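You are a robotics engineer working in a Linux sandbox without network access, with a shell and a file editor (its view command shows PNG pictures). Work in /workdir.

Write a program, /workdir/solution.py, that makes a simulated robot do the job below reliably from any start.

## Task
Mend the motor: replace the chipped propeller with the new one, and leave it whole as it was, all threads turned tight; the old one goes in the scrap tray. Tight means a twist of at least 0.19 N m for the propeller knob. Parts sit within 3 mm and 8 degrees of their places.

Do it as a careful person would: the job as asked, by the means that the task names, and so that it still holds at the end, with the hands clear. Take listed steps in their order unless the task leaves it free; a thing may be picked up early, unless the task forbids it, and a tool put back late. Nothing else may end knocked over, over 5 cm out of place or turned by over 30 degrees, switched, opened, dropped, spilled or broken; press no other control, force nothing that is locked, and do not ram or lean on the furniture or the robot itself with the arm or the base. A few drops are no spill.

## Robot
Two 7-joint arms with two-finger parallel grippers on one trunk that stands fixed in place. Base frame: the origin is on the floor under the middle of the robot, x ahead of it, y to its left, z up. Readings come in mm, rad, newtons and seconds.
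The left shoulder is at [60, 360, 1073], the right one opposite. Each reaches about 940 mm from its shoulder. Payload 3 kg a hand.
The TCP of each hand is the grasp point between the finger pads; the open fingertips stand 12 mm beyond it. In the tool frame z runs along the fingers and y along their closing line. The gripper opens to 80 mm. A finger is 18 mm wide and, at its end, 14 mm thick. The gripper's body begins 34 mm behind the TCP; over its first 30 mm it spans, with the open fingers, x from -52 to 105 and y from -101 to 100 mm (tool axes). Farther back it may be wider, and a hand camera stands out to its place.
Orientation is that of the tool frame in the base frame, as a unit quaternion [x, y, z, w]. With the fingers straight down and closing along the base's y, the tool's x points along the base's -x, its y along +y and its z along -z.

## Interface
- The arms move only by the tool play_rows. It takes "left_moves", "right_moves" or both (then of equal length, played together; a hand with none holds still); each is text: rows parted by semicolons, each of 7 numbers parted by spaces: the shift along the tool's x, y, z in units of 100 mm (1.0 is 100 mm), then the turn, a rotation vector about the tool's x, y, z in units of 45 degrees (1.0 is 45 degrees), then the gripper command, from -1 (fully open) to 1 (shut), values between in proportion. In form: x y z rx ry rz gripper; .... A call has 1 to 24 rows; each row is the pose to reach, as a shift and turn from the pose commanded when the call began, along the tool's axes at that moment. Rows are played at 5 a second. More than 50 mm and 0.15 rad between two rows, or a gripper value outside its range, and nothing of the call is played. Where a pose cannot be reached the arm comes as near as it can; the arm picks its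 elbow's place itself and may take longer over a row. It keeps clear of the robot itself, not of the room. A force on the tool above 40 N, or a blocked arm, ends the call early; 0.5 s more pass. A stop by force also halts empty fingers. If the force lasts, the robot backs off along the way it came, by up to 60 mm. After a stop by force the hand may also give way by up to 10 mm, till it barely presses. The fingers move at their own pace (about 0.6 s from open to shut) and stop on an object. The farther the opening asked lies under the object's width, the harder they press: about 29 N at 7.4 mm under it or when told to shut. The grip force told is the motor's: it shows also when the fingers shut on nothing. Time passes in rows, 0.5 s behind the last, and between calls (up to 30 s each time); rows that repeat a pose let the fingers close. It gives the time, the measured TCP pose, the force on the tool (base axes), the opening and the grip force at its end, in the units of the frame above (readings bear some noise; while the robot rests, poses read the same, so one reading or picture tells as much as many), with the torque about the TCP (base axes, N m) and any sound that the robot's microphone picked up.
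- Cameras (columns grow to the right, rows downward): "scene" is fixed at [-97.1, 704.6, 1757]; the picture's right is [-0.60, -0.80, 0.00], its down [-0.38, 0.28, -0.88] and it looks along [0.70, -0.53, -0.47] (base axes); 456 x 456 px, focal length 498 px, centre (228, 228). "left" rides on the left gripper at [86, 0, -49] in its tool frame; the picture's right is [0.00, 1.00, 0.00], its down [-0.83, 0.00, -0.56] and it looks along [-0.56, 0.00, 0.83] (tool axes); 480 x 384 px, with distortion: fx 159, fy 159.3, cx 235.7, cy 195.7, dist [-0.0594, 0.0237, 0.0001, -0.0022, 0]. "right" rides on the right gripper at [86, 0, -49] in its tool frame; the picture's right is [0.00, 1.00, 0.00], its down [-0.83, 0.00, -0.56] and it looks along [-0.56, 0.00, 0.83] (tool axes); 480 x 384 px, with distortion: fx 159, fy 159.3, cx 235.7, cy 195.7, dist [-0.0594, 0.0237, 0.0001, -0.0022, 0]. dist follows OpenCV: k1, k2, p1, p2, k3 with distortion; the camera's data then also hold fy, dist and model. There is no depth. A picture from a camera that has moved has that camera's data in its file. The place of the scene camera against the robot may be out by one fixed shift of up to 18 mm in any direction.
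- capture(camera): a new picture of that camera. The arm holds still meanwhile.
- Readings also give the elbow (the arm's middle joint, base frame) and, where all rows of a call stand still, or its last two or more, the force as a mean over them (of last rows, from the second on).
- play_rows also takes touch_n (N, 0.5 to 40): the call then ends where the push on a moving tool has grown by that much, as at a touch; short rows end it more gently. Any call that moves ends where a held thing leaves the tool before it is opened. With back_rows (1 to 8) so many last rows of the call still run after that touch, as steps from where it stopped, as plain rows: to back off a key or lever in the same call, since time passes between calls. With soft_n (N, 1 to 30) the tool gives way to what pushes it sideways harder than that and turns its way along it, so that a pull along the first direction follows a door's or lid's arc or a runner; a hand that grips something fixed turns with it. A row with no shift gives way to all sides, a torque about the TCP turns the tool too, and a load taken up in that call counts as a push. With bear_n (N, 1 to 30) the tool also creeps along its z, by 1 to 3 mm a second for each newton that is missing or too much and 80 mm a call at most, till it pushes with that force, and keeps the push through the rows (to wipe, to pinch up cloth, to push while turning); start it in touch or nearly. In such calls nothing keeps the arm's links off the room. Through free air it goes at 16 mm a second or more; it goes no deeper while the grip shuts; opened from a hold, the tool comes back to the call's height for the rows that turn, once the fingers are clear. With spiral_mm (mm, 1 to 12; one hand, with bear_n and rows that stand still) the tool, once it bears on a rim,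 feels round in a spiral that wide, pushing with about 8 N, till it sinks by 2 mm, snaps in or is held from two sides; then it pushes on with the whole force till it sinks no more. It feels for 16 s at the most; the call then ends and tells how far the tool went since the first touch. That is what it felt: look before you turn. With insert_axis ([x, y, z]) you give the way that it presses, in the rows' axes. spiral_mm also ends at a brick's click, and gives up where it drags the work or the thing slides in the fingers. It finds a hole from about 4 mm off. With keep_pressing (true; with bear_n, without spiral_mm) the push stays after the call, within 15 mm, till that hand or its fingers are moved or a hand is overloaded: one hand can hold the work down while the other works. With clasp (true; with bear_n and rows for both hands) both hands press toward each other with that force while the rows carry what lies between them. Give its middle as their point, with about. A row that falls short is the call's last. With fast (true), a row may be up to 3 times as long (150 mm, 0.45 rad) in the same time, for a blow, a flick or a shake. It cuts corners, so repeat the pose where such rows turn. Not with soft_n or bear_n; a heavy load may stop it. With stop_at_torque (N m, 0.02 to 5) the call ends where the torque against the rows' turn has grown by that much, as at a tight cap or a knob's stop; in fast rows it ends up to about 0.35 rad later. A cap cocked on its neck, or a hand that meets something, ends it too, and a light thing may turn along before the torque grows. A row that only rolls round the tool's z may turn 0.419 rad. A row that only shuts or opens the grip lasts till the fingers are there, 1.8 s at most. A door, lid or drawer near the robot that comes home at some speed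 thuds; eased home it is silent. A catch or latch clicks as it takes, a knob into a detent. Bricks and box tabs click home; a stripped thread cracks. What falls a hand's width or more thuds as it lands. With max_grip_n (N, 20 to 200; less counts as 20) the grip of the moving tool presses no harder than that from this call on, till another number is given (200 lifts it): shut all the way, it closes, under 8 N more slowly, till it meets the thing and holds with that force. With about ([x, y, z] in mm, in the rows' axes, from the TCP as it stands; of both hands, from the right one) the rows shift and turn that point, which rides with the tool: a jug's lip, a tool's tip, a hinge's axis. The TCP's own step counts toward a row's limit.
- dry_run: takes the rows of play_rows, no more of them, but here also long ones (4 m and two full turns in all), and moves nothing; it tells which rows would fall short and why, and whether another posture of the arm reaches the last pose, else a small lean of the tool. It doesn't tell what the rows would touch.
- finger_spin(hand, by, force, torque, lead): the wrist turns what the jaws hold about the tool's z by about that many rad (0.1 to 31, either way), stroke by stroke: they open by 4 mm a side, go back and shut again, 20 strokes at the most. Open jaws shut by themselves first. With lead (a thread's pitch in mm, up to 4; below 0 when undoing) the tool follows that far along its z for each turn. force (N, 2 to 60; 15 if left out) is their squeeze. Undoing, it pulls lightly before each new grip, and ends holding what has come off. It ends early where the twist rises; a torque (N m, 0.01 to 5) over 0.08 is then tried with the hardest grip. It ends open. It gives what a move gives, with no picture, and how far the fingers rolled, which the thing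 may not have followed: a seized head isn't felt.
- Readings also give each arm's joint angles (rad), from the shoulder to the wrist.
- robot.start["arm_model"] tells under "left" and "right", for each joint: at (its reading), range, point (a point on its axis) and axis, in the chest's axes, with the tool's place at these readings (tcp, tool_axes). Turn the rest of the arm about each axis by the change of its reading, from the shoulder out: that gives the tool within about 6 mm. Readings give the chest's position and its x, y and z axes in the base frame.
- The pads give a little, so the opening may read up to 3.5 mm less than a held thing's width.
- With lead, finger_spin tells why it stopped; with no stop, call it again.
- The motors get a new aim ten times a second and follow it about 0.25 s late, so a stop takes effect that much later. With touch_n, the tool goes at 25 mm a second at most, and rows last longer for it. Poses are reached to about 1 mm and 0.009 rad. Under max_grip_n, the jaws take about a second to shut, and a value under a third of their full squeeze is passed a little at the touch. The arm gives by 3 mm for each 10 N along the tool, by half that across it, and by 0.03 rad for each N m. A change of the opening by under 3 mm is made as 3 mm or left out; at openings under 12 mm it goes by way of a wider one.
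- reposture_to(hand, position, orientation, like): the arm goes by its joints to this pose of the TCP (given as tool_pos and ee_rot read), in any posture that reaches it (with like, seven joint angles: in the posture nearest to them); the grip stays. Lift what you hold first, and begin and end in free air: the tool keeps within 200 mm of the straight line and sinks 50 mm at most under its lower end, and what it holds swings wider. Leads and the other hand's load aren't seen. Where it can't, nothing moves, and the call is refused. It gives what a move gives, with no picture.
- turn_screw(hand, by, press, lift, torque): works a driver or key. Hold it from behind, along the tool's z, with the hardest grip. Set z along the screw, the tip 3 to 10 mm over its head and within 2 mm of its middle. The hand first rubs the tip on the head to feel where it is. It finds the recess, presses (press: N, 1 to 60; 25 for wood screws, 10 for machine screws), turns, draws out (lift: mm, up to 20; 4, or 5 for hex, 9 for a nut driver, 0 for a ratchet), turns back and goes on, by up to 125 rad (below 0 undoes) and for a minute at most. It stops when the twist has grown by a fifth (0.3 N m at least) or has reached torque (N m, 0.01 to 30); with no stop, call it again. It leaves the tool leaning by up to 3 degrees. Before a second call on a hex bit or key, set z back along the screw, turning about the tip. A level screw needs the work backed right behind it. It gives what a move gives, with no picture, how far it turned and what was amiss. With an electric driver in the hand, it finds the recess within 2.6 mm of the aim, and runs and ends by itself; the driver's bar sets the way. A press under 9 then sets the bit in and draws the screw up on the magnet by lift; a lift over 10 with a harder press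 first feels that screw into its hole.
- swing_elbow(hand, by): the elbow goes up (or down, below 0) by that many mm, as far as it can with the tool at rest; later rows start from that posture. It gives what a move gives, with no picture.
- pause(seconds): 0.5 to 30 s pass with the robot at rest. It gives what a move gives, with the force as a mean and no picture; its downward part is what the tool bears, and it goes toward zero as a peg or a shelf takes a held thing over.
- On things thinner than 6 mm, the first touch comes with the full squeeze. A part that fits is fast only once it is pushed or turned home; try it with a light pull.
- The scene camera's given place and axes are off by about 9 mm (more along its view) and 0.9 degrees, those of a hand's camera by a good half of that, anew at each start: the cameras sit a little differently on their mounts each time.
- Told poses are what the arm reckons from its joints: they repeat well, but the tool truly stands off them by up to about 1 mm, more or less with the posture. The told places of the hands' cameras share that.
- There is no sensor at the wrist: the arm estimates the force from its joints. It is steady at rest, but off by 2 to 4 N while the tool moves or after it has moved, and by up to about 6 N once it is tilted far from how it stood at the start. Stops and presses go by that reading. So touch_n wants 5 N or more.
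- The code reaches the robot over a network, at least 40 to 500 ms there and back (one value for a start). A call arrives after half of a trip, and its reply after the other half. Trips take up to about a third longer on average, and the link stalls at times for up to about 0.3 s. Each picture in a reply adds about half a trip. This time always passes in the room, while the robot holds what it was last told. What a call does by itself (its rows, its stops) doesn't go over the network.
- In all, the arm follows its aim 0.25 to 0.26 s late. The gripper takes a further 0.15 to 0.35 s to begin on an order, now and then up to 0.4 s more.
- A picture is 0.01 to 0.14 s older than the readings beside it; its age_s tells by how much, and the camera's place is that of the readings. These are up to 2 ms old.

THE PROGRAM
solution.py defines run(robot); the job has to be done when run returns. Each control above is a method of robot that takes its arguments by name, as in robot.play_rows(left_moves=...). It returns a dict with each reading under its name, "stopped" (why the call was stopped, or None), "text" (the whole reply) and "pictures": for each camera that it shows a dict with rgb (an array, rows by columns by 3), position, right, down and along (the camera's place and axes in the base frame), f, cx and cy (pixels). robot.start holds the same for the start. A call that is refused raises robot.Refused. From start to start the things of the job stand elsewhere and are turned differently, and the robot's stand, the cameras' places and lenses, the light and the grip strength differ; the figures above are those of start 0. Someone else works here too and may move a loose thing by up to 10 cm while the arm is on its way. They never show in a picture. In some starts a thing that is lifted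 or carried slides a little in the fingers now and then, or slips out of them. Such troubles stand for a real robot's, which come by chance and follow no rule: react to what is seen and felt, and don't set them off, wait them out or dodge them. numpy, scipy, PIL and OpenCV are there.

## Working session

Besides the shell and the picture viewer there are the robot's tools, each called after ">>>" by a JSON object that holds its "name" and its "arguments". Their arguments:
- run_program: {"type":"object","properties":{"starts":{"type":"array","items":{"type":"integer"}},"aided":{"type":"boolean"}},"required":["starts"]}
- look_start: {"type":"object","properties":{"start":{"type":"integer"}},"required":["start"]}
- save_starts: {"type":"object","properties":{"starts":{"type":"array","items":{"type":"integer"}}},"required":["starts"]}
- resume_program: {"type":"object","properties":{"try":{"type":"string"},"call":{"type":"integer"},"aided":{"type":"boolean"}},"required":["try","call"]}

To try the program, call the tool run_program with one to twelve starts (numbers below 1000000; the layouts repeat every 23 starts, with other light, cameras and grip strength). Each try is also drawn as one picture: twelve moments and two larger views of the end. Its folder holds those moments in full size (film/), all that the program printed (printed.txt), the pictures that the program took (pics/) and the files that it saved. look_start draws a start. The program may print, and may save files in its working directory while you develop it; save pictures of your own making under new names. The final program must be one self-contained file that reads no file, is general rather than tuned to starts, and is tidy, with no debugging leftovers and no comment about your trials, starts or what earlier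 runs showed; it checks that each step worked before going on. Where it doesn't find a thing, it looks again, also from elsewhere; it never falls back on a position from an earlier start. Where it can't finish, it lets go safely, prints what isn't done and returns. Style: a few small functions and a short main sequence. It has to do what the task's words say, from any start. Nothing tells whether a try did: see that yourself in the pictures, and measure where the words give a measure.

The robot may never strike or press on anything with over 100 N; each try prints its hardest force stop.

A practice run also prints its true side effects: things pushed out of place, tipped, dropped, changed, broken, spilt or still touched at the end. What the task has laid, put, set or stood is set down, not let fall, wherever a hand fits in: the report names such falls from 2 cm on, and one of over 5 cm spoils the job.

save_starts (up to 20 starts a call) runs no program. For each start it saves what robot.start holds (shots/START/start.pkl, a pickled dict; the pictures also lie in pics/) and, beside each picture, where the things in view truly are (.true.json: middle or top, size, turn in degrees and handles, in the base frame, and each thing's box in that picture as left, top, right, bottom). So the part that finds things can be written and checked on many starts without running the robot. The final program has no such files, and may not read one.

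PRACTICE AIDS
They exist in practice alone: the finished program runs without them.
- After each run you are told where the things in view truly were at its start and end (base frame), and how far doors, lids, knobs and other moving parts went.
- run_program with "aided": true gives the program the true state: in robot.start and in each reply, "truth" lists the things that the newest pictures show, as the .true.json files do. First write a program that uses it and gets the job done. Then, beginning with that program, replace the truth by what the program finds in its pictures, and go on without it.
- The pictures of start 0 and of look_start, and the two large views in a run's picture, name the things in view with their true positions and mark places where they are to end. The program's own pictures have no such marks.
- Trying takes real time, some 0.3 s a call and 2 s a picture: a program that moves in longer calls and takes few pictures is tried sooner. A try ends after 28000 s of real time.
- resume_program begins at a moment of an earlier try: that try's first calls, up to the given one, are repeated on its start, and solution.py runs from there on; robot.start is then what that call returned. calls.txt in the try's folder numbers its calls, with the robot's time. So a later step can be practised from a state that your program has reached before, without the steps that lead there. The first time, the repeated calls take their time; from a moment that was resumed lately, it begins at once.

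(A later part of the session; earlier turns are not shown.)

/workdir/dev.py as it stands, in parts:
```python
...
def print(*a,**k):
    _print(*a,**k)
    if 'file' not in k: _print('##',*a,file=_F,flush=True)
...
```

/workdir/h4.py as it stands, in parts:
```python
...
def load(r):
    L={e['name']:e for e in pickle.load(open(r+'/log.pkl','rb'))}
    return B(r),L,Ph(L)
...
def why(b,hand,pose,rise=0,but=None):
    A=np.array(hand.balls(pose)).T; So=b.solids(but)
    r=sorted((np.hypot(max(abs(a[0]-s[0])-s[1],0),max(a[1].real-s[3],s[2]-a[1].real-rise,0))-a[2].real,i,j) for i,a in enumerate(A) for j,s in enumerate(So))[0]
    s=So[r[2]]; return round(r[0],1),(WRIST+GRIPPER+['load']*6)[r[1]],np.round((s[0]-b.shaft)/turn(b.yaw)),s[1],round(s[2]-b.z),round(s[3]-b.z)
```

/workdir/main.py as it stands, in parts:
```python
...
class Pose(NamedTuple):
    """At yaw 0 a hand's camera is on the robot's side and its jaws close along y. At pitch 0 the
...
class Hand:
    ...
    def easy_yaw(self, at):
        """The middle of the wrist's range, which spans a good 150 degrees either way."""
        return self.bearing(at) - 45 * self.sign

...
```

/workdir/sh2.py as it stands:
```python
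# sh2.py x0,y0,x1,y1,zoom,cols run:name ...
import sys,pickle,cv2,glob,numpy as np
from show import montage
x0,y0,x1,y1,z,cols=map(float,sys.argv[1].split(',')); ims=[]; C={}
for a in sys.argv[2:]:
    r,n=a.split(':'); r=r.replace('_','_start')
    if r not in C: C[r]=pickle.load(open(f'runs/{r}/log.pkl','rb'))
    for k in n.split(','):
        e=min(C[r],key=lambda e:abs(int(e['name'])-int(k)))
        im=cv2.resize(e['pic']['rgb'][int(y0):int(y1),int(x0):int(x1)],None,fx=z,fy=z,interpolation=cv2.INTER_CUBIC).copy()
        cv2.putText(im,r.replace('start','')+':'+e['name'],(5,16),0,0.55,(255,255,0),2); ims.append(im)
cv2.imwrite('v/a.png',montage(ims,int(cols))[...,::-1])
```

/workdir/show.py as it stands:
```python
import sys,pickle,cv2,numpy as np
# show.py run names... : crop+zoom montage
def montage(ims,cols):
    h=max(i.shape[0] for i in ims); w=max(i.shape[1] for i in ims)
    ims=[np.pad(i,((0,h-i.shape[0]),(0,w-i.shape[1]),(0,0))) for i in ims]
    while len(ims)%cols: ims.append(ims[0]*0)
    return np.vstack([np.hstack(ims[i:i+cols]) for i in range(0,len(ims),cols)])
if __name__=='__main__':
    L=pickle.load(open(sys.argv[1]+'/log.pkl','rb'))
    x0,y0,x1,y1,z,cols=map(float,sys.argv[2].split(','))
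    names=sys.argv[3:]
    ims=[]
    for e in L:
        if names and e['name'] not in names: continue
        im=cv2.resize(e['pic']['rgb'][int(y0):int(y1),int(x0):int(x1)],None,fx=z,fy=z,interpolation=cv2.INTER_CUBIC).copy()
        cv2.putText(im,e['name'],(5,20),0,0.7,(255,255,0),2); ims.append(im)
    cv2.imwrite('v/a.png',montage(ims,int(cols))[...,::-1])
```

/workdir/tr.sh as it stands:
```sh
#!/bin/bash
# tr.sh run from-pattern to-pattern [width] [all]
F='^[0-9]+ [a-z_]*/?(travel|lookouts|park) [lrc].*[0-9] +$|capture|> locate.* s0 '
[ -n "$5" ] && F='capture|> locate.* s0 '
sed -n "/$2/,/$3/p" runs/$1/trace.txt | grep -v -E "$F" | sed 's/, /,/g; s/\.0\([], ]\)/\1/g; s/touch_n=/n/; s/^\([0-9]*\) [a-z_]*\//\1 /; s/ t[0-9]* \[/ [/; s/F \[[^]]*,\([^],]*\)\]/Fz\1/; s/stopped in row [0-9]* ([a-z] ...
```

View /workdir/v/a.png

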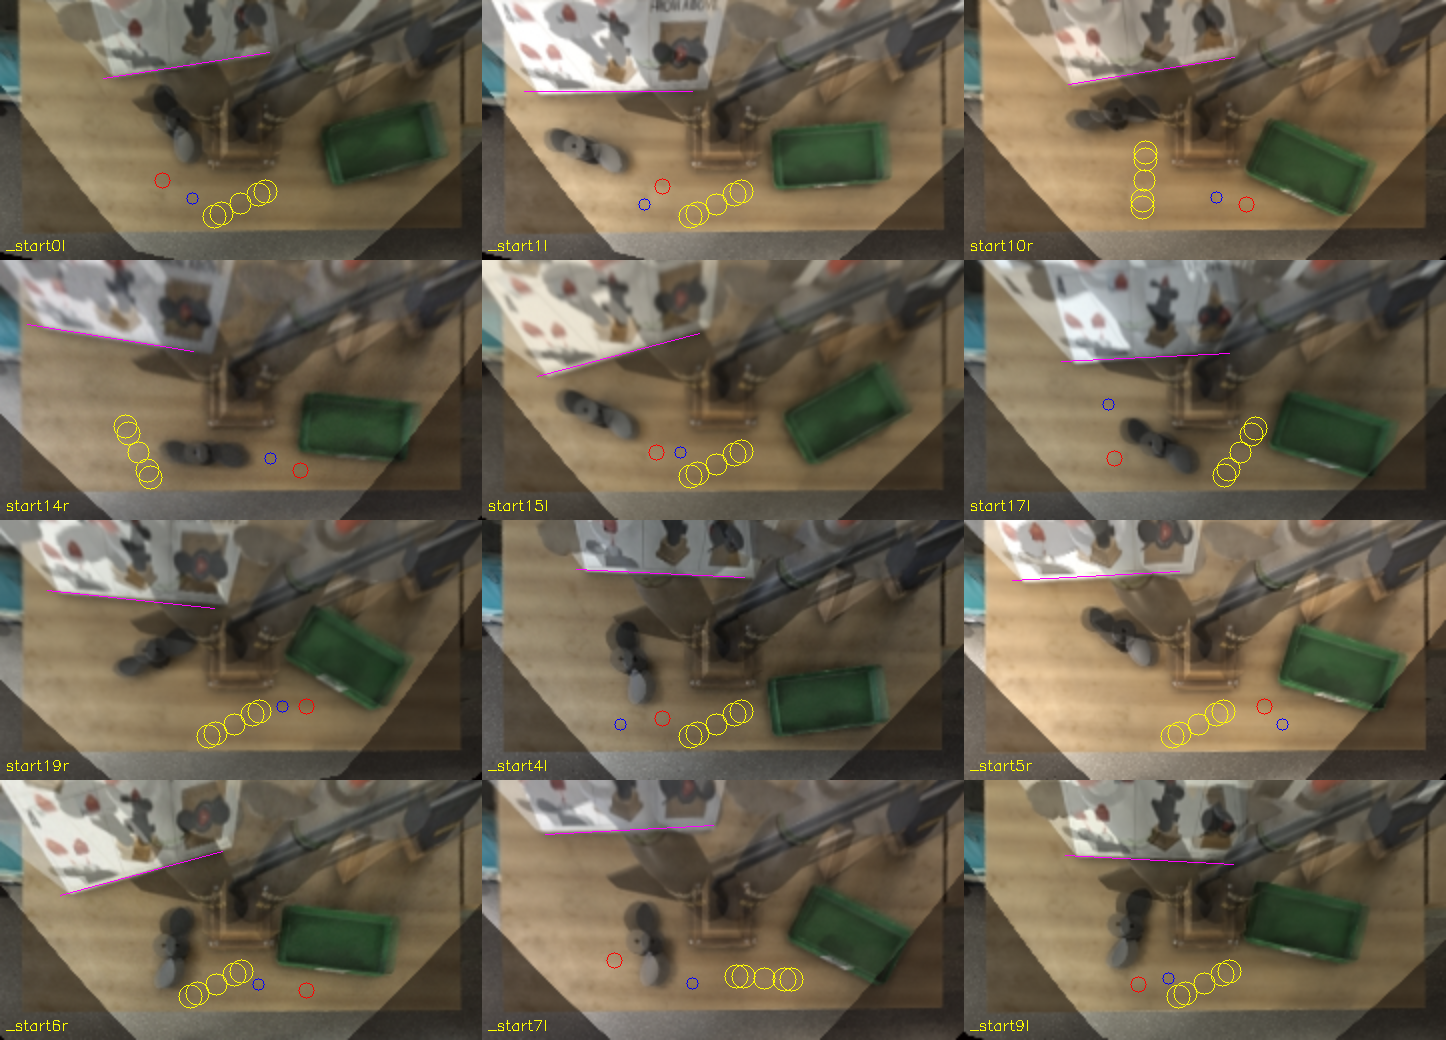

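>>> {"name": "run_program", "arguments": {"starts": [0,8,11,12,13,16,17,18,19,20,21,22], "aided": true}}

```text
start 0: the program ran to its end; ended at 967 s after 293 calls; force stops 0; side effects: none; picture: runs/016_start0/film.png
truly, at the start (base frame, mm): new propeller middle [773.0, 284.0, 760.0], turned 38.0 degrees; anode washer middle [764.0, 123.0, 1008.0], turned -83.0 degrees; propeller knob middle [764.0, 120.0, 1022.0], turned -83.0 degrees; chipped propeller middle [764.0, 123.0, 983.0], turned -83.0 degrees; scrap tray top [780.0, -214.0, 744.0], turned -69.0 degrees
truly, at the end (base frame, mm): new propeller middle [764.0, 123.0, 983.0], turned 97.0 degrees; anode washer middle [763.0, 123.0, 1008.0], turned -114.0 degrees; propeller knob middle [761.0, 124.0, 1022.0], turned 156.0 degrees; chipped propeller middle [777.0, -216.0, 764.0], turned -65.0 degrees; scrap tray top [780.0, -214.0, 744.0], turned -69.0 degrees
Done: find the things.
Done: take the knob off.
Done: take the washer off.
Done: scrap the chipped propeller.
Trying again: the new propeller has slid in the fingers.
Trying again: the new propeller slipped out of the fingers.
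Done: fit the new propeller.
Done: put the washer back.
Done: screw the knob on tight.

start 8: the program ran to its end; ended at 868 s after 234 calls; force stops 0; side effects: none; picture: runs/016_start8/film.png
truly, at the start (base frame, mm): new propeller middle [536.0, 385.0, 760.0], turned 134.0 degrees; anode washer middle [676.0, 90.0, 1008.0], turned -84.0 degrees; propeller knob middle [677.0, 87.0, 1022.0], turned -84.0 degrees; chipped propeller middle [676.0, 90.0, 983.0], turned -84.0 degrees; scrap tray top [629.0, -203.0, 744.0], turned -95.0 degrees
truly, at the end (base frame, mm): new propeller middle [677.0, 90.0, 983.0], turned 95.0 degrees; anode washer middle [676.0, 90.0, 1008.0], turned -80.0 degrees; propeller knob middle [674.0, 91.0, 1022.0], turned 156.0 degrees; chipped propeller middle [633.0, -207.0, 764.0], turned -90.0 degrees; scrap tray top [629.0, -203.0, 744.0], turned -95.0 degrees
Done: find the things.
Done: take the knob off.
Done: take the washer off.
Done: scrap the chipped propeller.
Done: fit the new propeller.
Done: put the washer back.
Done: screw the knob on tight.

start 11: the program ran to its end; ended at 826 s after 237 calls; force stops 0; side effects: none; picture: runs/016_start11/film.png
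truly, at the start (base frame, mm): new propeller middle [711.0, 277.0, 760.0], turned -170.0 degrees; anode washer middle [715.0, 7.0, 1008.0], turned -94.0 degrees; propeller knob middle [715.0, 4.0, 1022.0], turned -94.0 degrees; chipped propeller middle [715.0, 7.0, 983.0], turned -94.0 degrees; scrap tray top [614.0, -206.0, 744.0], turned -96.0 degrees
truly, at the end (base frame, mm): new propeller middle [716.0, 7.0, 983.0], turned 86.0 degrees; anode washer middle [715.0, 7.0, 1008.0], turned -124.0 degrees; propeller knob middle [718.0, 8.0, 1022.0], turned 25.0 degrees; chipped propeller middle [617.0, -207.0, 764.0], turned -91.0 degrees; scrap tray top [614.0, -206.0, 744.0], turned -96.0 degrees
Done: find the things.
Done: take the knob off.
Trying again: the washer slipped out of the fingers.
Done: take the washer off.
Done: scrap the chipped propeller.
Done: fit the new propeller.
Done: put the washer back.
Done: screw the knob on tight.

start 12: the program ran to its end; ended at 900 s after 260 calls; force stops 0; side effects: none; picture: runs/016_start12/film.png
truly, at the start (base frame, mm): new propeller middle [632.0, 438.0, 760.0], turned -126.0 degrees; anode washer middle [709.0, 100.0, 1008.0], turned -85.0 degrees; propeller knob middle [710.0, 97.0, 1022.0], turned -85.0 degrees; chipped propeller middle [709.0, 100.0, 983.0], turned -85.0 degrees; scrap tray top [714.0, -204.0, 744.0], turned -97.0 degrees
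truly, at the end (base frame, mm): new propeller middle [709.0, 100.0, 983.0], turned 95.0 degrees; anode washer middle [709.0, 100.0, 1008.0], turned -115.0 degrees; propeller knob middle [707.0, 101.0, 1022.0], turned 153.0 degrees; chipped propeller middle [713.0, -205.0, 764.0], turned -93.0 degrees; scrap tray top [714.0, -204.0, 744.0], turned -97.0 degrees
Done: find the things.
Done: take the knob off.
Done: take the washer off.
Done: scrap the chipped propeller.
Trying again: the new propeller has slid in the fingers.
Done: fit the new propeller.
Done: put the washer back.
Done: screw the knob on tight.

start 13: the program ran to its end; ended at 939 s after 259 calls; force stops 0; side effects: none; picture: runs/016_start13/film.png
truly, at the start (base frame, mm): new propeller middle [694.0, 454.0, 760.0], turned -25.0 degrees; anode washer middle [699.0, 127.0, 1008.0], turned -84.0 degrees; propeller knob middle [700.0, 124.0, 1022.0], turned -84.0 degrees; chipped propeller middle [699.0, 127.0, 983.0], turned -84.0 degrees; scrap tray top [610.0, -101.0, 744.0], turned -96.0 degrees
truly, at the end (base frame, mm): new propeller middle [699.0, 127.0, 983.0], turned -84.0 degrees; anode washer middle [699.0, 128.0, 1008.0], turned -79.0 degrees; propeller knob middle [702.0, 129.0, 1022.0], turned 38.0 degrees; chipped propeller middle [612.0, -102.0, 764.0], turned -92.0 degrees; scrap tray top [610.0, -101.0, 744.0], turned -96.0 degrees
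Done: find the things.
Done: take the knob off.
Done: take the washer off.
Done: scrap the chipped propeller.
Trying again: the new propeller has slid in the fingers.
Done: fit the new propeller.
Done: put the washer back.
Trying again: the knob slipped out of the fingers.
Done: screw the knob on tight.

start 16: the program ran to its end; ended at 1117 s after 338 calls; force stops 1, the hardest at 58 N; side effects: none; picture: runs/016_start16/film.png
truly, at the start (base frame, mm): new propeller middle [626.0, 174.0, 760.0], turned -171.0 degrees; anode washer middle [682.0, -58.0, 1008.0], turned -85.0 degrees; propeller knob middle [683.0, -61.0, 1022.0], turned -85.0 degrees; chipped propeller middle [682.0, -58.0, 983.0], turned -85.0 degrees; scrap tray top [699.0, -302.0, 744.0], turned -116.0 degrees
truly, at the end (base frame, mm): new propeller middle [682.0, -58.0, 983.0], turned -85.0 degrees; anode washer middle [683.0, -58.0, 1008.0], turned -119.0 degrees; propeller knob middle [680.0, -57.0, 1022.0], turned 154.0 degrees; chipped propeller middle [703.0, -305.0, 764.0], turned -111.0 degrees; scrap tray top [699.0, -302.0, 744.0], turned -116.0 degrees
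Done: find the things.
Trying again: the knob slipped out of the fingers.
Done: take the knob off.
Trying again: the washer slipped out of the fingers.
Done: take the washer off.
Trying again: something lies under the chipped propeller.
Done: scrap the chipped propeller.
Trying again: the new propeller slipped out of the fingers.
Done: fit the new propeller.
Done: put the washer back.
Done: screw the knob on tight.

start 17: the program ran to its end; ended at 829 s after 208 calls; force stops 0; side effects: none; picture: runs/016_start17/film.png
truly, at the start (base frame, mm): new propeller middle [574.0, 216.0, 760.0], turned -116.0 degrees; anode washer middle [700.0, 114.0, 1008.0], turned -87.0 degrees; propeller knob middle [700.0, 111.0, 1022.0], turned -87.0 degrees; chipped propeller middle [700.0, 114.0, 983.0], turned -87.0 degrees; scrap tray top [617.0, -192.0, 744.0], turned -105.0 degrees
truly, at the end (base frame, mm): new propeller middle [700.0, 113.0, 983.0], turned -88.0 degrees; anode washer middle [700.0, 113.0, 1008.0], turned -116.0 degrees; propeller knob middle [700.0, 111.0, 1022.0], turned -99.0 degrees; chipped propeller middle [620.0, -193.0, 764.0], turned -101.0 degrees; scrap tray top [617.0, -192.0, 744.0], turned -105.0 degrees
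Done: find the things.
Done: take the knob off.
Done: take the washer off.
Done: scrap the chipped propeller.
Done: fit the new propeller.
Done: put the washer back.
Done: screw the knob on tight.

start 18: the program ran to its end; ended at 877 s after 272 calls; force stops 1, the hardest at 43 N; side effects: none; picture: runs/016_start18/film.png
truly, at the start (base frame, mm): new propeller middle [703.0, 209.0, 760.0], turned 6.0 degrees; anode washer middle [747.0, 37.0, 1008.0], turned -94.0 degrees; propeller knob middle [747.0, 34.0, 1022.0], turned -94.0 degrees; chipped propeller middle [747.0, 37.0, 983.0], turned -94.0 degrees; scrap tray top [619.0, -234.0, 744.0], turned -101.0 degrees
truly, at the end (base frame, mm): new propeller middle [747.0, 36.0, 983.0], turned -94.0 degrees; anode washer middle [747.0, 37.0, 1008.0], turned -126.0 degrees; propeller knob middle [750.0, 38.0, 1022.0], turned 25.0 degrees; chipped propeller middle [617.0, -235.0, 764.0], turned -96.0 degrees; scrap tray top [619.0, -234.0, 744.0], turned -101.0 degrees
Done: find the things.
Done: take the knob off.
Done: take the washer off.
Done: scrap the chipped propeller.
Trying again: the new propeller slipped out of the fingers.
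Trying again: the new propeller has slid in the fingers.
Done: fit the new propeller.
Done: put the washer back.
Done: screw the knob on tight.

start 19: the program ran to its end; ended at 951 s after 257 calls; force stops 0; side effects: none; picture: runs/016_start19/film.png
truly, at the start (base frame, mm): new propeller middle [772.0, 29.0, 760.0], turned 115.0 degrees; anode washer middle [749.0, -175.0, 1008.0], turned -95.0 degrees; propeller knob middle [749.0, -178.0, 1022.0], turned -95.0 degrees; chipped propeller middle [749.0, -175.0, 983.0], turned -95.0 degrees; scrap tray top [721.0, -428.0, 744.0], turned -127.0 degrees
truly, at the end (base frame, mm): new propeller middle [750.0, -175.0, 983.0], turned 85.0 degrees; anode washer middle [749.0, -175.0, 1008.0], turned -155.0 degrees; propeller knob middle [747.0, -173.0, 1022.0], turned 143.0 degrees; chipped propeller middle [725.0, -428.0, 764.0], turned -122.0 degrees; scrap tray top [721.0, -428.0, 744.0], turned -127.0 degrees
Done: find the things.
Done: take the knob off.
Done: take the washer off.
Done: scrap the chipped propeller.
Done: fit the new propeller.
Done: put the washer back.
Trying again: the knob sits askew in the fingers.
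Done: screw the knob on tight.

start 20: the program ran to its end; ended at 843 s after 223 calls; force stops 0; side effects: none; picture: runs/016_start20/film.png
truly, at the start (base frame, mm): new propeller middle [786.0, 149.0, 760.0], turned -128.0 degrees; anode washer middle [751.0, -53.0, 1008.0], turned -95.0 degrees; propeller knob middle [751.0, -56.0, 1022.0], turned -95.0 degrees; chipped propeller middle [751.0, -53.0, 983.0], turned -95.0 degrees; scrap tray top [668.0, -293.0, 744.0], turned -77.0 degrees
truly, at the end (base frame, mm): new propeller middle [751.0, -53.0, 983.0], turned -95.0 degrees; anode washer middle [750.0, -53.0, 1008.0], turned -37.0 degrees; propeller knob middle [754.0, -52.0, 1022.0], turned 22.0 degrees; chipped propeller middle [669.0, -294.0, 764.0], turned -73.0 degrees; scrap tray top [668.0, -293.0, 744.0], turned -77.0 degrees
Done: find the things.
Done: take the knob off.
Done: take the washer off.
Done: scrap the chipped propeller.
Done: fit the new propeller.
Done: put the washer back.
Done: screw the knob on tight.

start 21: the program ran to its end; ended at 850 s after 223 calls; force stops 0; side effects: none; picture: runs/016_start21/film.png
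truly, at the start (base frame, mm): new propeller middle [726.0, 137.0, 760.0], turned 24.0 degrees; anode washer middle [713.0, -52.0, 1008.0], turned -93.0 degrees; propeller knob middle [713.0, -55.0, 1022.0], turned -93.0 degrees; chipped propeller middle [713.0, -52.0, 983.0], turned -93.0 degrees; scrap tray top [579.0, -276.0, 744.0], turned -90.0 degrees
truly, at the end (base frame, mm): new propeller middle [713.0, -52.0, 983.0], turned 87.0 degrees; anode washer middle [713.0, -52.0, 1008.0], turned -96.0 degrees; propeller knob middle [716.0, -51.0, 1022.0], turned 26.0 degrees; chipped propeller middle [581.0, -276.0, 764.0], turned -87.0 degrees; scrap tray top [579.0, -276.0, 744.0], turned -90.0 degrees
Done: find the things.
Done: take the knob off.
Done: take the washer off.
Done: scrap the chipped propeller.
Trying again: the new propeller slipped out of the fingers.
Done: fit the new propeller.
Done: put the washer back.
Done: screw the knob on tight.

start 22: the program ran to its end; ended at 803 s after 234 calls; force stops 0; side effects: none; picture: runs/016_start22/film.png
truly, at the start (base frame, mm): new propeller middle [747.0, 359.0, 760.0], turned 4.0 degrees; anode washer middle [786.0, 150.0, 1008.0], turned -83.0 degrees; propeller knob middle [787.0, 147.0, 1022.0], turned -83.0 degrees; chipped propeller middle [786.0, 150.0, 983.0], turned -83.0 degrees; scrap tray top [777.0, -122.0, 744.0], turned -70.0 degrees
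truly, at the end (base frame, mm): new propeller middle [787.0, 150.0, 983.0], turned -83.0 degrees; anode washer middle [786.0, 151.0, 1008.0], turned -106.0 degrees; propeller knob middle [789.0, 152.0, 1022.0], turned 34.0 degrees; chipped propeller middle [776.0, -119.0, 764.0], turned -66.0 degrees; scrap tray top [777.0, -122.0, 744.0], turned -70.0 degrees
Done: find the things.
Done: take the knob off.
Done: take the washer off.
Done: scrap the chipped propeller.
Done: fit the new propeller.
Done: put the washer back.
Done: screw the knob on tight.
```

```bash
cd /workdir && cp main.py main_v4.py && ./tr.sh 016_start16 'Done: take the washer' 'Done: scrap' 200
```

```text
## Done: take the washer off.
 > hover chipped propeller (682.1,-58.1) y94 p0 gap -4
163 grip_part r [682.4,-56.8,1038.6] y94.5 Fz-0.7 w 71.3 0.2 
164 grip_part r [682.3,-57,998.5] y94.5 Fz0.9 w 71.3 0 n7 
165 grip_part r [682.3,-57,998.7] y94.5 Fz0.7 w 54 40 
166 take r [681.8,-56.4,1076.7] y94.6 Fz-2.7 w 54 40.8 T[682,-58,1059] y-85 t0
167 travel r [612.2,-55.9,1077.2] y94.5 Fz-0.9 w 54 39.8 T[613,-57,1060] y-85 t0
168 travel r [612.3,-56.7,1080.3] y94.5 Fz-2.2 w 54 40.5 T[613,-58,1063] y-85 t0
169 travel r [682.9,-325.1,1081.3] y68.5 Fz-2.9 w 54 40 T[683,-326,1064] y-111 t0
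170 travel r [683.7,-325.5,840.4] y68.5 Fz-1.5 w 54 39.9 T[683,-327,823] y-111 t0
171 travel r [704.7,-305.3,839.6] y68.5 Fz-0.6 w 54 39.8 T[704,-306,822] y-111 t0
173 set_down r [703.7,-303.9,807.3] y68.2 Fz5.3 w 54 40.1 n7 [': the force on the tool passed its limit at 58 N (the readings are from after the stop); the command'] T[704,-305,790] y-112 t1
174 set_down r [703.1,-303.1,806.5] y68.4 Fz0.8 w 54 40.1 n7 ['touch'] T[703,-304,789] y-111 t1
## Trying again: something lies under the chipped propeller.
175 recover r [703.5,-304,820.1] y68.5 Fz-2.4 w 54 40.2 T[703,-305,803] y-111 t1
176 travel r [674.1,-303.3,820.4] y68.5 Fz-1.9 w 54 39.7 T[674,-305,803] y-111 t1
177 travel r [678.1,-303.3,1081.2] y68.5 Fz-2.7 w 54 39.4 T[678,-305,1064] y-111 t1
178 travel r [673.3,-303.8,1080.1] y68.5 Fz-2.3 w 54 40 T[673,-305,1063] y-111 t0
179 travel r [507.6,-45.8,1079.8] y64.7 Fz-1.5 w 54 40.1 T[508,-47,1062] y-115 t0
180 travel r [507.8,-45.6,819.6] y64.6 Fz-1.5 w 54 39.9 T[508,-47,802] y-115 t0
181 travel r [529.7,-25.1,819.1] y64.6 Fz-1.3 w 54 39.5 T[530,-26,802] y-115 t0
182 travel r [528.9,-23.6,821.5] y64.6 Fz-3.3 w 54 39.7 T[529,-25,804] y-115 t0
183 set_down r [528.7,-23.2,777.6] y64.7 Fz-0.6 w 54 40.3 n7 ['touch'] T[529,-25,760] y-115 t0
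184 set_down r [529.7,-23.5,777.7] y64.1 Fz1.1 w 54 39.8 n7 ['touch'] T[530,-25,760] y-116 t0
185 set_down r [529.7,-23.5,777.7] y64.1 Fz0.4 w 69.8 0.1 
186 set_down r [529.4,-24.2,817.7] y64.1 Fz0.1 w 69.8 0.1 
 > locate chipped propeller True n2 s600 [0.91] (530.6,-24.6) y-115.1 T[530,-25,760] y-116 t0
 > hover chipped propeller (530.6,-24.6) y35 p0 gap 16
 > inspect chipped propeller True bore [0.73] (529.8,-24.6) y-116.6 T[530,-25,760] y-116 t0
 > hover chipped propeller (529.8,-24.6) y33 p0 gap 16
199 grip_part r [528.8,-25,815.4] y33.6 Fz-0.4 w 70.8 0 
200 grip_part r [529,-24.9,775.7] y33.6 Fz0.3 w 70.8 0.1 n7 
201 grip_part r [529,-25,775.7] y33.6 Fz0.3 w 54 39.9 
 > see_hole bore 0.51 offset (3,0.9) T[530,-25,760] y-116 t0
203 take r [528.9,-25.8,815.9] y33.6 Fz-1.7 w 54 40.4 T[529,-26,800] y-116 t0
204 travel r [507.7,-3.7,816.1] y33.6 Fz-1.8 w 54 39.7 T[508,-4,800] y-116 t0
205 travel r [507,-4.5,1080.4] y33.6 Fz-3.3 w 54 39.8 T[508,-5,1065] y-116 t0
206 travel r [681.7,-326.6,1079.8] y38.2 Fz-1.2 w 54 39.7 T[682,-327,1064] y-111 t0
207 travel r [681.8,-326.1,839.9] y38.2 Fz-1.8 w 54 40.5 T[682,-327,824] y-111 t0
208 travel r [702.5,-305.1,839.5] y38.2 Fz-2.1 w 54 40.4 T[703,-306,824] y-111 t0
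210 set_down r [703.5,-305.1,779.8] y38.2 Fz-0.7 w 54 40.1 n7 ['touch'] T[704,-306,764] y-111 t0
211 set_down r [703.3,-305,779.8] y38.2 Fz0.4 w 54 40.3 n7 ['touch'] T[703,-305,764] y-111 t0
212 set_down r [703.3,-304.9,779.8] y38.2 Fz0 w 69.8 0.1 
213 set_down r [702.8,-304.4,819.4] y38.5 Fz-0.7 w 69.8 0.1 
 > locate scrap tray True n2 s600 [0.68] (702.1,-305.2) y63 T[699,-302,744] y-116 tNone
## Done: scrap the chipped propeller.
```

```bash
cd /workdir && grep -n -B12 -A6 "above\|passed\|exceed" runs/016_start18/trace.txt | cut -c1-260 | head -60
```

```text
294-225 take/grip_part l t639 [660.3, 330.7, 753.1] y-71.0 F [0.0, 1.0, 1.5] Tz -0.09 w 53.0 0.0 touch_n=7  
295-226 take/grip_part l t641 [660.2, 330.7, 753.0] y-71.0 F [0.0, 1.0, 1.6] Tz -0.09 w 35.2 43.4   
296-227 take/see_hole capture left
297-  > see_hole bore 0.63 offset (0.4,2.4) T[665.0, 330.0, 748.0] y-41.0 t0
298-228 take l t642 [660.0, 330.7, 792.2] y-71.0 F [2.7, -0.6, 0.5] Tz -0.11 w 35.2 43.1   T[665.0, 330.0, 787.0] y-41.0 t0
299-229 onto_shaft/travel l t645 [659.9, 330.3, 1079.5] y-71.0 F [3.1, 1.7, 0.8] Tz 0.05 w 35.2 42.7   T[665.0, 330.0, 1074.0] y-41.0 t0
300-230 onto_shaft/travel l t647 [747.9, 36.1, 1079.5] y-4.1 F [1.1, 1.5, 0.1] Tz 0.03 w 35.2 42.7   T[750.0, 40.0, 1074.0] y26.0 t0
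301-231 onto_shaft/see_hole capture left
302-  > see_hole bore 0.75 offset (-0.2,2.8) T[750.0, 40.0, 1074.0] y26.0 t0
303-232 start_knob/onto_shaft l t648 [747.7, 34.8, 1052.6] y-4.2 F [1.0, 1.0, 2.4] Tz 0.09 w 35.2 42.7   T[750.0, 39.0, 1047.0] y26.0 t0
304-233 start_knob/onto_shaft l t650 [747.6, 34.2, 1033.5] y-4.2 F [1.2, 0.6, 0.1] Tz 0.22 w 35.2 43.0 touch_n=7 ['touch'] T[750.0, 38.0, 1028.0] y26.0 t0
305-234 start_knob/onto_shaft l t652 [747.6, 34.2, 1033.5] y-4.2 F [1.2, 0.2, 0.8] Tz 0.18 w 35.2 43.1 touch_n=7 ['touch'] T[750.0, 38.0, 1028.0] y26.0 t0
306:235 start_knob/onto_shaft l t663 [747.6, 34.2, 1033.2] y-6.0 F [-4.8, 3.9, 4.5] Tz 0.11 w 35.2 43.6 bear_n=8 spiral_mm=4 ['the left tool went since the first touch: [0.0, 0.0, -0.2]', 'stopped in row 5 (left hand): the force on the tool passed its limit at
307-236 fit_knob/start_knob l t668 [749.0, 39.4, 1032.9] y140.0 F [-2.5, 4.8, 6.1] Tz 0.08 w 35.2 43.1 bear_n=6  T[744.0, 37.0, 1028.0] y170.0 t0
308-237 fit_knob/start_knob l t670 [749.0, 39.4, 1032.9] y140.0 F [-1.8, 1.4, -17.7] Tz 0.11 w 35.2 43.1   T[744.0, 37.0, 1028.0] y170.0 t0
309-238 fit_knob/start_knob l t672 [749.0, 39.4, 1032.9] y140.0 F [-2.3, 1.9, -9.2] Tz 0.1 w 35.2 42.7   T[744.0, 37.0, 1028.0] y170.0 t0
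310-239 fit_knob/start_knob l t673 [749.0, 39.5, 1033.4] y140.0 F [1.5, 2.1, 0.9] Tz -0.02 w 51.1 0.1   
311-240 fit_knob/start_knob l t675 [749.1, 38.9, 1073.8] y140.0 F [0.2, 1.6, 3.1] Tz -0.12 w 51.1 0.0   
312-241 fit_knob/probe l t676 [747.1, 36.5, 1073.8] y140.0 F [0.7, 2.7, 2.9] Tz 0.04 w 51.1 0.0   
```

```bash
cd /workdir && grep -E "^(173|174) " runs/016_start16/trace.txt | cut -c1-150; python3 - <<'EOF'
from h4 import *
b,L,P=load('runs/016_start16')
h=b.worker
print(b.shaft,b.yaw,h.side,h.easy_yaw(704-305j))
for y in (68.5,38.5,98.5,-111.5,-81.5):
    for z in (807,779):
        print(y,z,why(b,h,Pose(704-305j,z,y),50))
EOF
ls runs/016_start16/film; python3 sh2.py 0,0,480,384,1.5,2 016_16:172,209
```

```text
173 lay_in_tray/set_down r t606 [703.7, -303.9, 807.3] y68.2 F [-17.7, -1.4, 5.3] Tz -0.47 w 54.0 40.1 touch_n=7 ['stopped in row 12 (right hand): the
174 lay_in_tray/set_down r t608 [703.1, -303.1, 806.5] y68.4 F [-6.7, 2.2, 0.8] Tz -0.34 w 54.0 40.1 touch_n=7 ['touch'] T[703.0, -304.0, 789.0] y-111
(682.076078332341-58.0971375534764j) 4.25 right 49.88142804313441
68.5 807 (np.float64(-5.3), ((-0-81j), np.float64(55.25), np.float64(26.214285714285715)), np.complex128(131-281j), 36, 0, 112)
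68.5 779 (np.float64(-7.7), ((-0-81j), np.float64(55.25), np.float64(26.214285714285715)), np.complex128(131-281j), 36, 0, 112)
38.5 807 (np.float64(21.3), (58, 128, 34), np.complex128(89-190j), 20, 105, 145)
38.5 779 (np.float64(-1.3), (58, 128, 34), np.complex128(89-190j), 20, 105, 145)
98.5 807 (np.float64(-19.9), ((-0-81j), np.float64(55.25), np.float64(26.214285714285715)), np.complex128(110-236j), 20, 105, 145)
98.5 779 (np.float64(-19.9), ((-0-81j), np.float64(55.25), np.float64(26.214285714285715)), np.complex128(110-236j), 20, 105, 145)
-111.5 807 (np.float64(-13.2), (-86, 58, 30), np.complex128(68-145j), 20, 105, 145)
-111.5 779 (np.float64(-13.2), (-86, 58, 30), np.complex128(68-145j), 20, 105, 145)
-81.5 807 (np.float64(-19.9), (81j, np.float64(55.25), np.float64(26.214285714285715)), np.complex128(110-236j), 20, 105, 145)
-81.5 779 (np.float64(-19.9), (81j, np.float64(55.25), np.float64(26.214285714285715)), np.complex128(110-236j), 20, 105, 145)
00_0s.png
01_25s.png
02_46s.png
03_73s.png
04_130s.png
05_325s.png
06_405s.png
07_478s.png
08_601s.png
09_748s.png
10_889s.png
11_1117s.png
```

View /workdir/v/a.png

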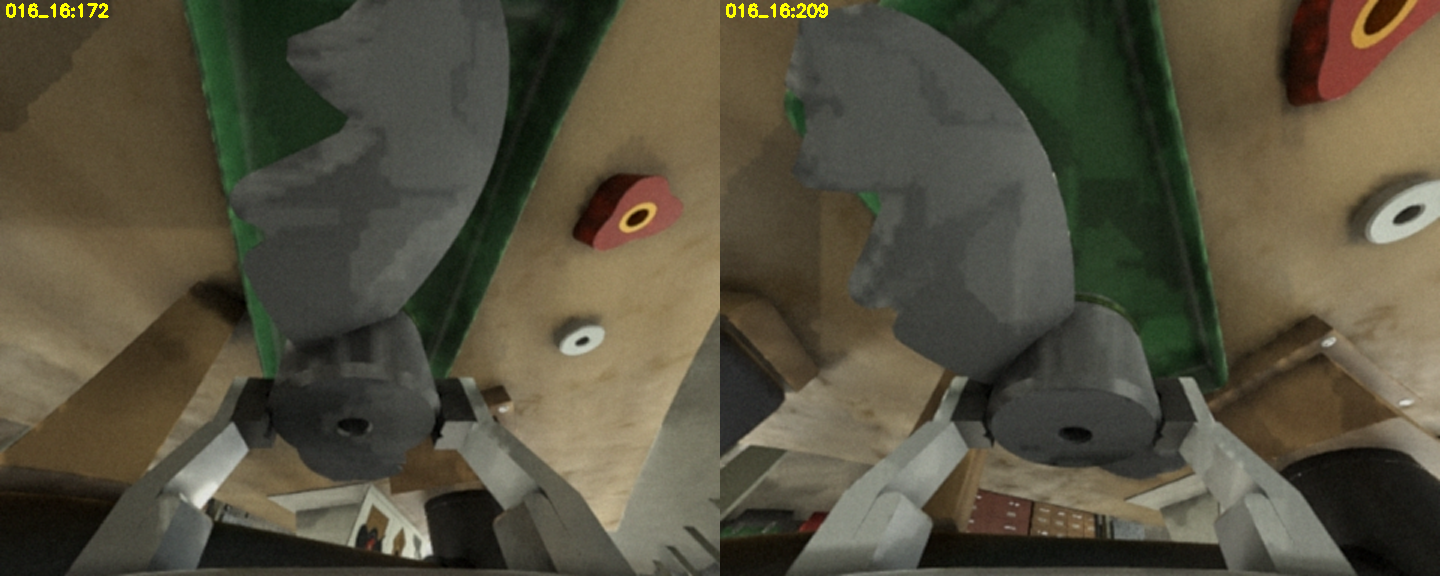

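```bash
cd /workdir && for s in 0 12 13 18; do echo "== $s"; ./tr.sh 016_start$s 'Done: scrap' 'Done: fit' 150 all | grep -B8 "has slid" | grep -E "see_hole|take|travel" | cut -c1-110; done; echo == 19; ./tr.sh 016_start19 'Done: put' 'Done: screw' 150 all | grep -B10 -A1 "askew"
```

```text
== 0
 > see_hole bore 0.82 offset (0.1,0.3) T[600,105,760] y126 t0
144 take l [600.1,104.9,814.7] y-24.4 Fz-3.1 w 54 29.2 T[600,105,800] y126 t0
145 travel l [600.2,104.2,849.5] y-24.5 Fz-3.1 w 54 28.7 T[600,104,835] y126 t0
146 travel l [694.5,121.9,1079.3] y-54.3 Fz-1.9 w 54 29.2 T[694,122,1059] y96 t0
147 travel l [764.2,121.6,1079] y-54.3 Fz-2.4 w 54 28.7 T[764,122,1059] y96 t0
148 travel l [762.6,122.6,1079.7] y-54.3 Fz-2.7 w 54 28.3 T[762,123,1059] y96 t0
 > see_hole bore 0.55 offset (-9.3,0.5) T[762,123,1059] y96 t0
== 12
 > see_hole bore 0.65 offset (-0.3,0.1) T[541,473,760] y-125 t0
132 take l [541.3,474.2,814.2] y55.3 Fz-2.1 w 54.1 34 T[541,473,800] y-125 t0
133 travel l [542.1,473.3,1078.4] y55.3 Fz-4 w 54.1 33.2 T[542,472,1065] y-125 t0
134 travel l [777.9,100.5,1078.6] y-85.2 Fz-1.9 w 54.1 33.1 T[778,101,1062] y95 t0
135 travel l [708.6,100.2,1077.7] y-85.2 Fz-1.7 w 53.8 33 T[709,101,1061] y95 t0
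136 travel l [708.7,100.2,1080.2] y-85.2 Fz-1.8 w 53.8 33.1 T[709,101,1064] y95 t0
 > see_hole bore 0.49 offset (-5.6,0.1) T[709,101,1064] y95 t0
== 13
 > see_hole bore 0.68 offset (1.5,0.1) T[694,454,760] y-25 t0
109 take l [693.6,453.9,814.5] y-25.5 Fz-1.5 w 54 39.8 T[694,453,799] y-25 t0
110 travel l [693.6,453.2,1080.6] y-25.5 Fz-1.6 w 54 40.5 T[694,453,1066] y-25 t0
111 travel l [767,125.3,1080] y-84.6 Fz-1.2 w 54 39.3 T[767,125,1060] y-84 t0
112 travel l [697.5,125.6,1080.3] y-84.5 Fz-1.9 w 54 40 T[698,125,1060] y-84 t0
113 travel l [698.9,128.7,1079.7] y-85.1 Fz-0.9 w 54 39.5 T[699,128,1060] y-85 t0
 > see_hole bore 0.38 offset (-7.6,0.1) T[699,128,1060] y-85 t0
== 18
 > see_hole bore 0.71 offset (-0.2,-0.2) T[685,232,760] y-12 t0
148 take l [685.4,232.6,815.1] y-12.4 Fz-1.2 w 53.9 42.6 T[685,232,800] y-12 t0
149 travel l [684.7,231.7,1079.9] y-12.4 Fz-0.5 w 53.8 42.5 T[685,232,1060] y-12 t0
150 travel l [678.2,36.5,1080.2] y-94.2 Fz-1.2 w 53.8 42.8 T[678,36,1060] y-94 t0
151 travel l [747.4,36.5,1080.6] y-94.1 Fz0.4 w 53.8 42.7 T[747,37,1061] y-94 t0
 > see_hole bore 0.43 offset (-8,-0.2) T[747,36,1061] y-94 t0
== 19
 > inspect knob True bore [0.55,0.46] (601.7,-324.6) y-82.7 T[602,-328,748] y-84 t0
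178 travel r [602.7,-327,794] y7.5 Fz0.9 w 79.7 0 
 > hover knob (602.1,-327.6) y7 p0 gap 23
179 grip_part r [602.7,-327,793.9] y7.5 Fz1 w 52.8 0.1 
180 grip_part r [602.7,-327.5,753.7] y7.5 Fz0.8 w 52.8 0.1 n7 
181 grip_part r [602.6,-327.6,753.3] y7.5 Fz0.9 w 35.2 36.8 
 > see_hole bore 0.54 offset (0.2,3.0) T[602,-328,748] y-83 t0
183 take r [602.4,-327.3,792.8] y7.5 Fz-0.1 w 35.2 37 T[602,-328,788] y-83 t0
184 travel r [602.2,-325.9,1080] y7.5 Fz-0.6 w 34.6 36.9 T[601,-327,1063] y-83 t2
185 travel r [749.4,-172.9,1079.7] y115.1 Fz1.5 w 34.6 37.3 T[750,-174,1062] y25 t1
## Trying again: the knob sits askew in the fingers.
187 recover r [749.7,-173.1,1086.3] y115 Fz-0.9 w 34.6 37.3 T[750,-174,1069] y25 t1
```

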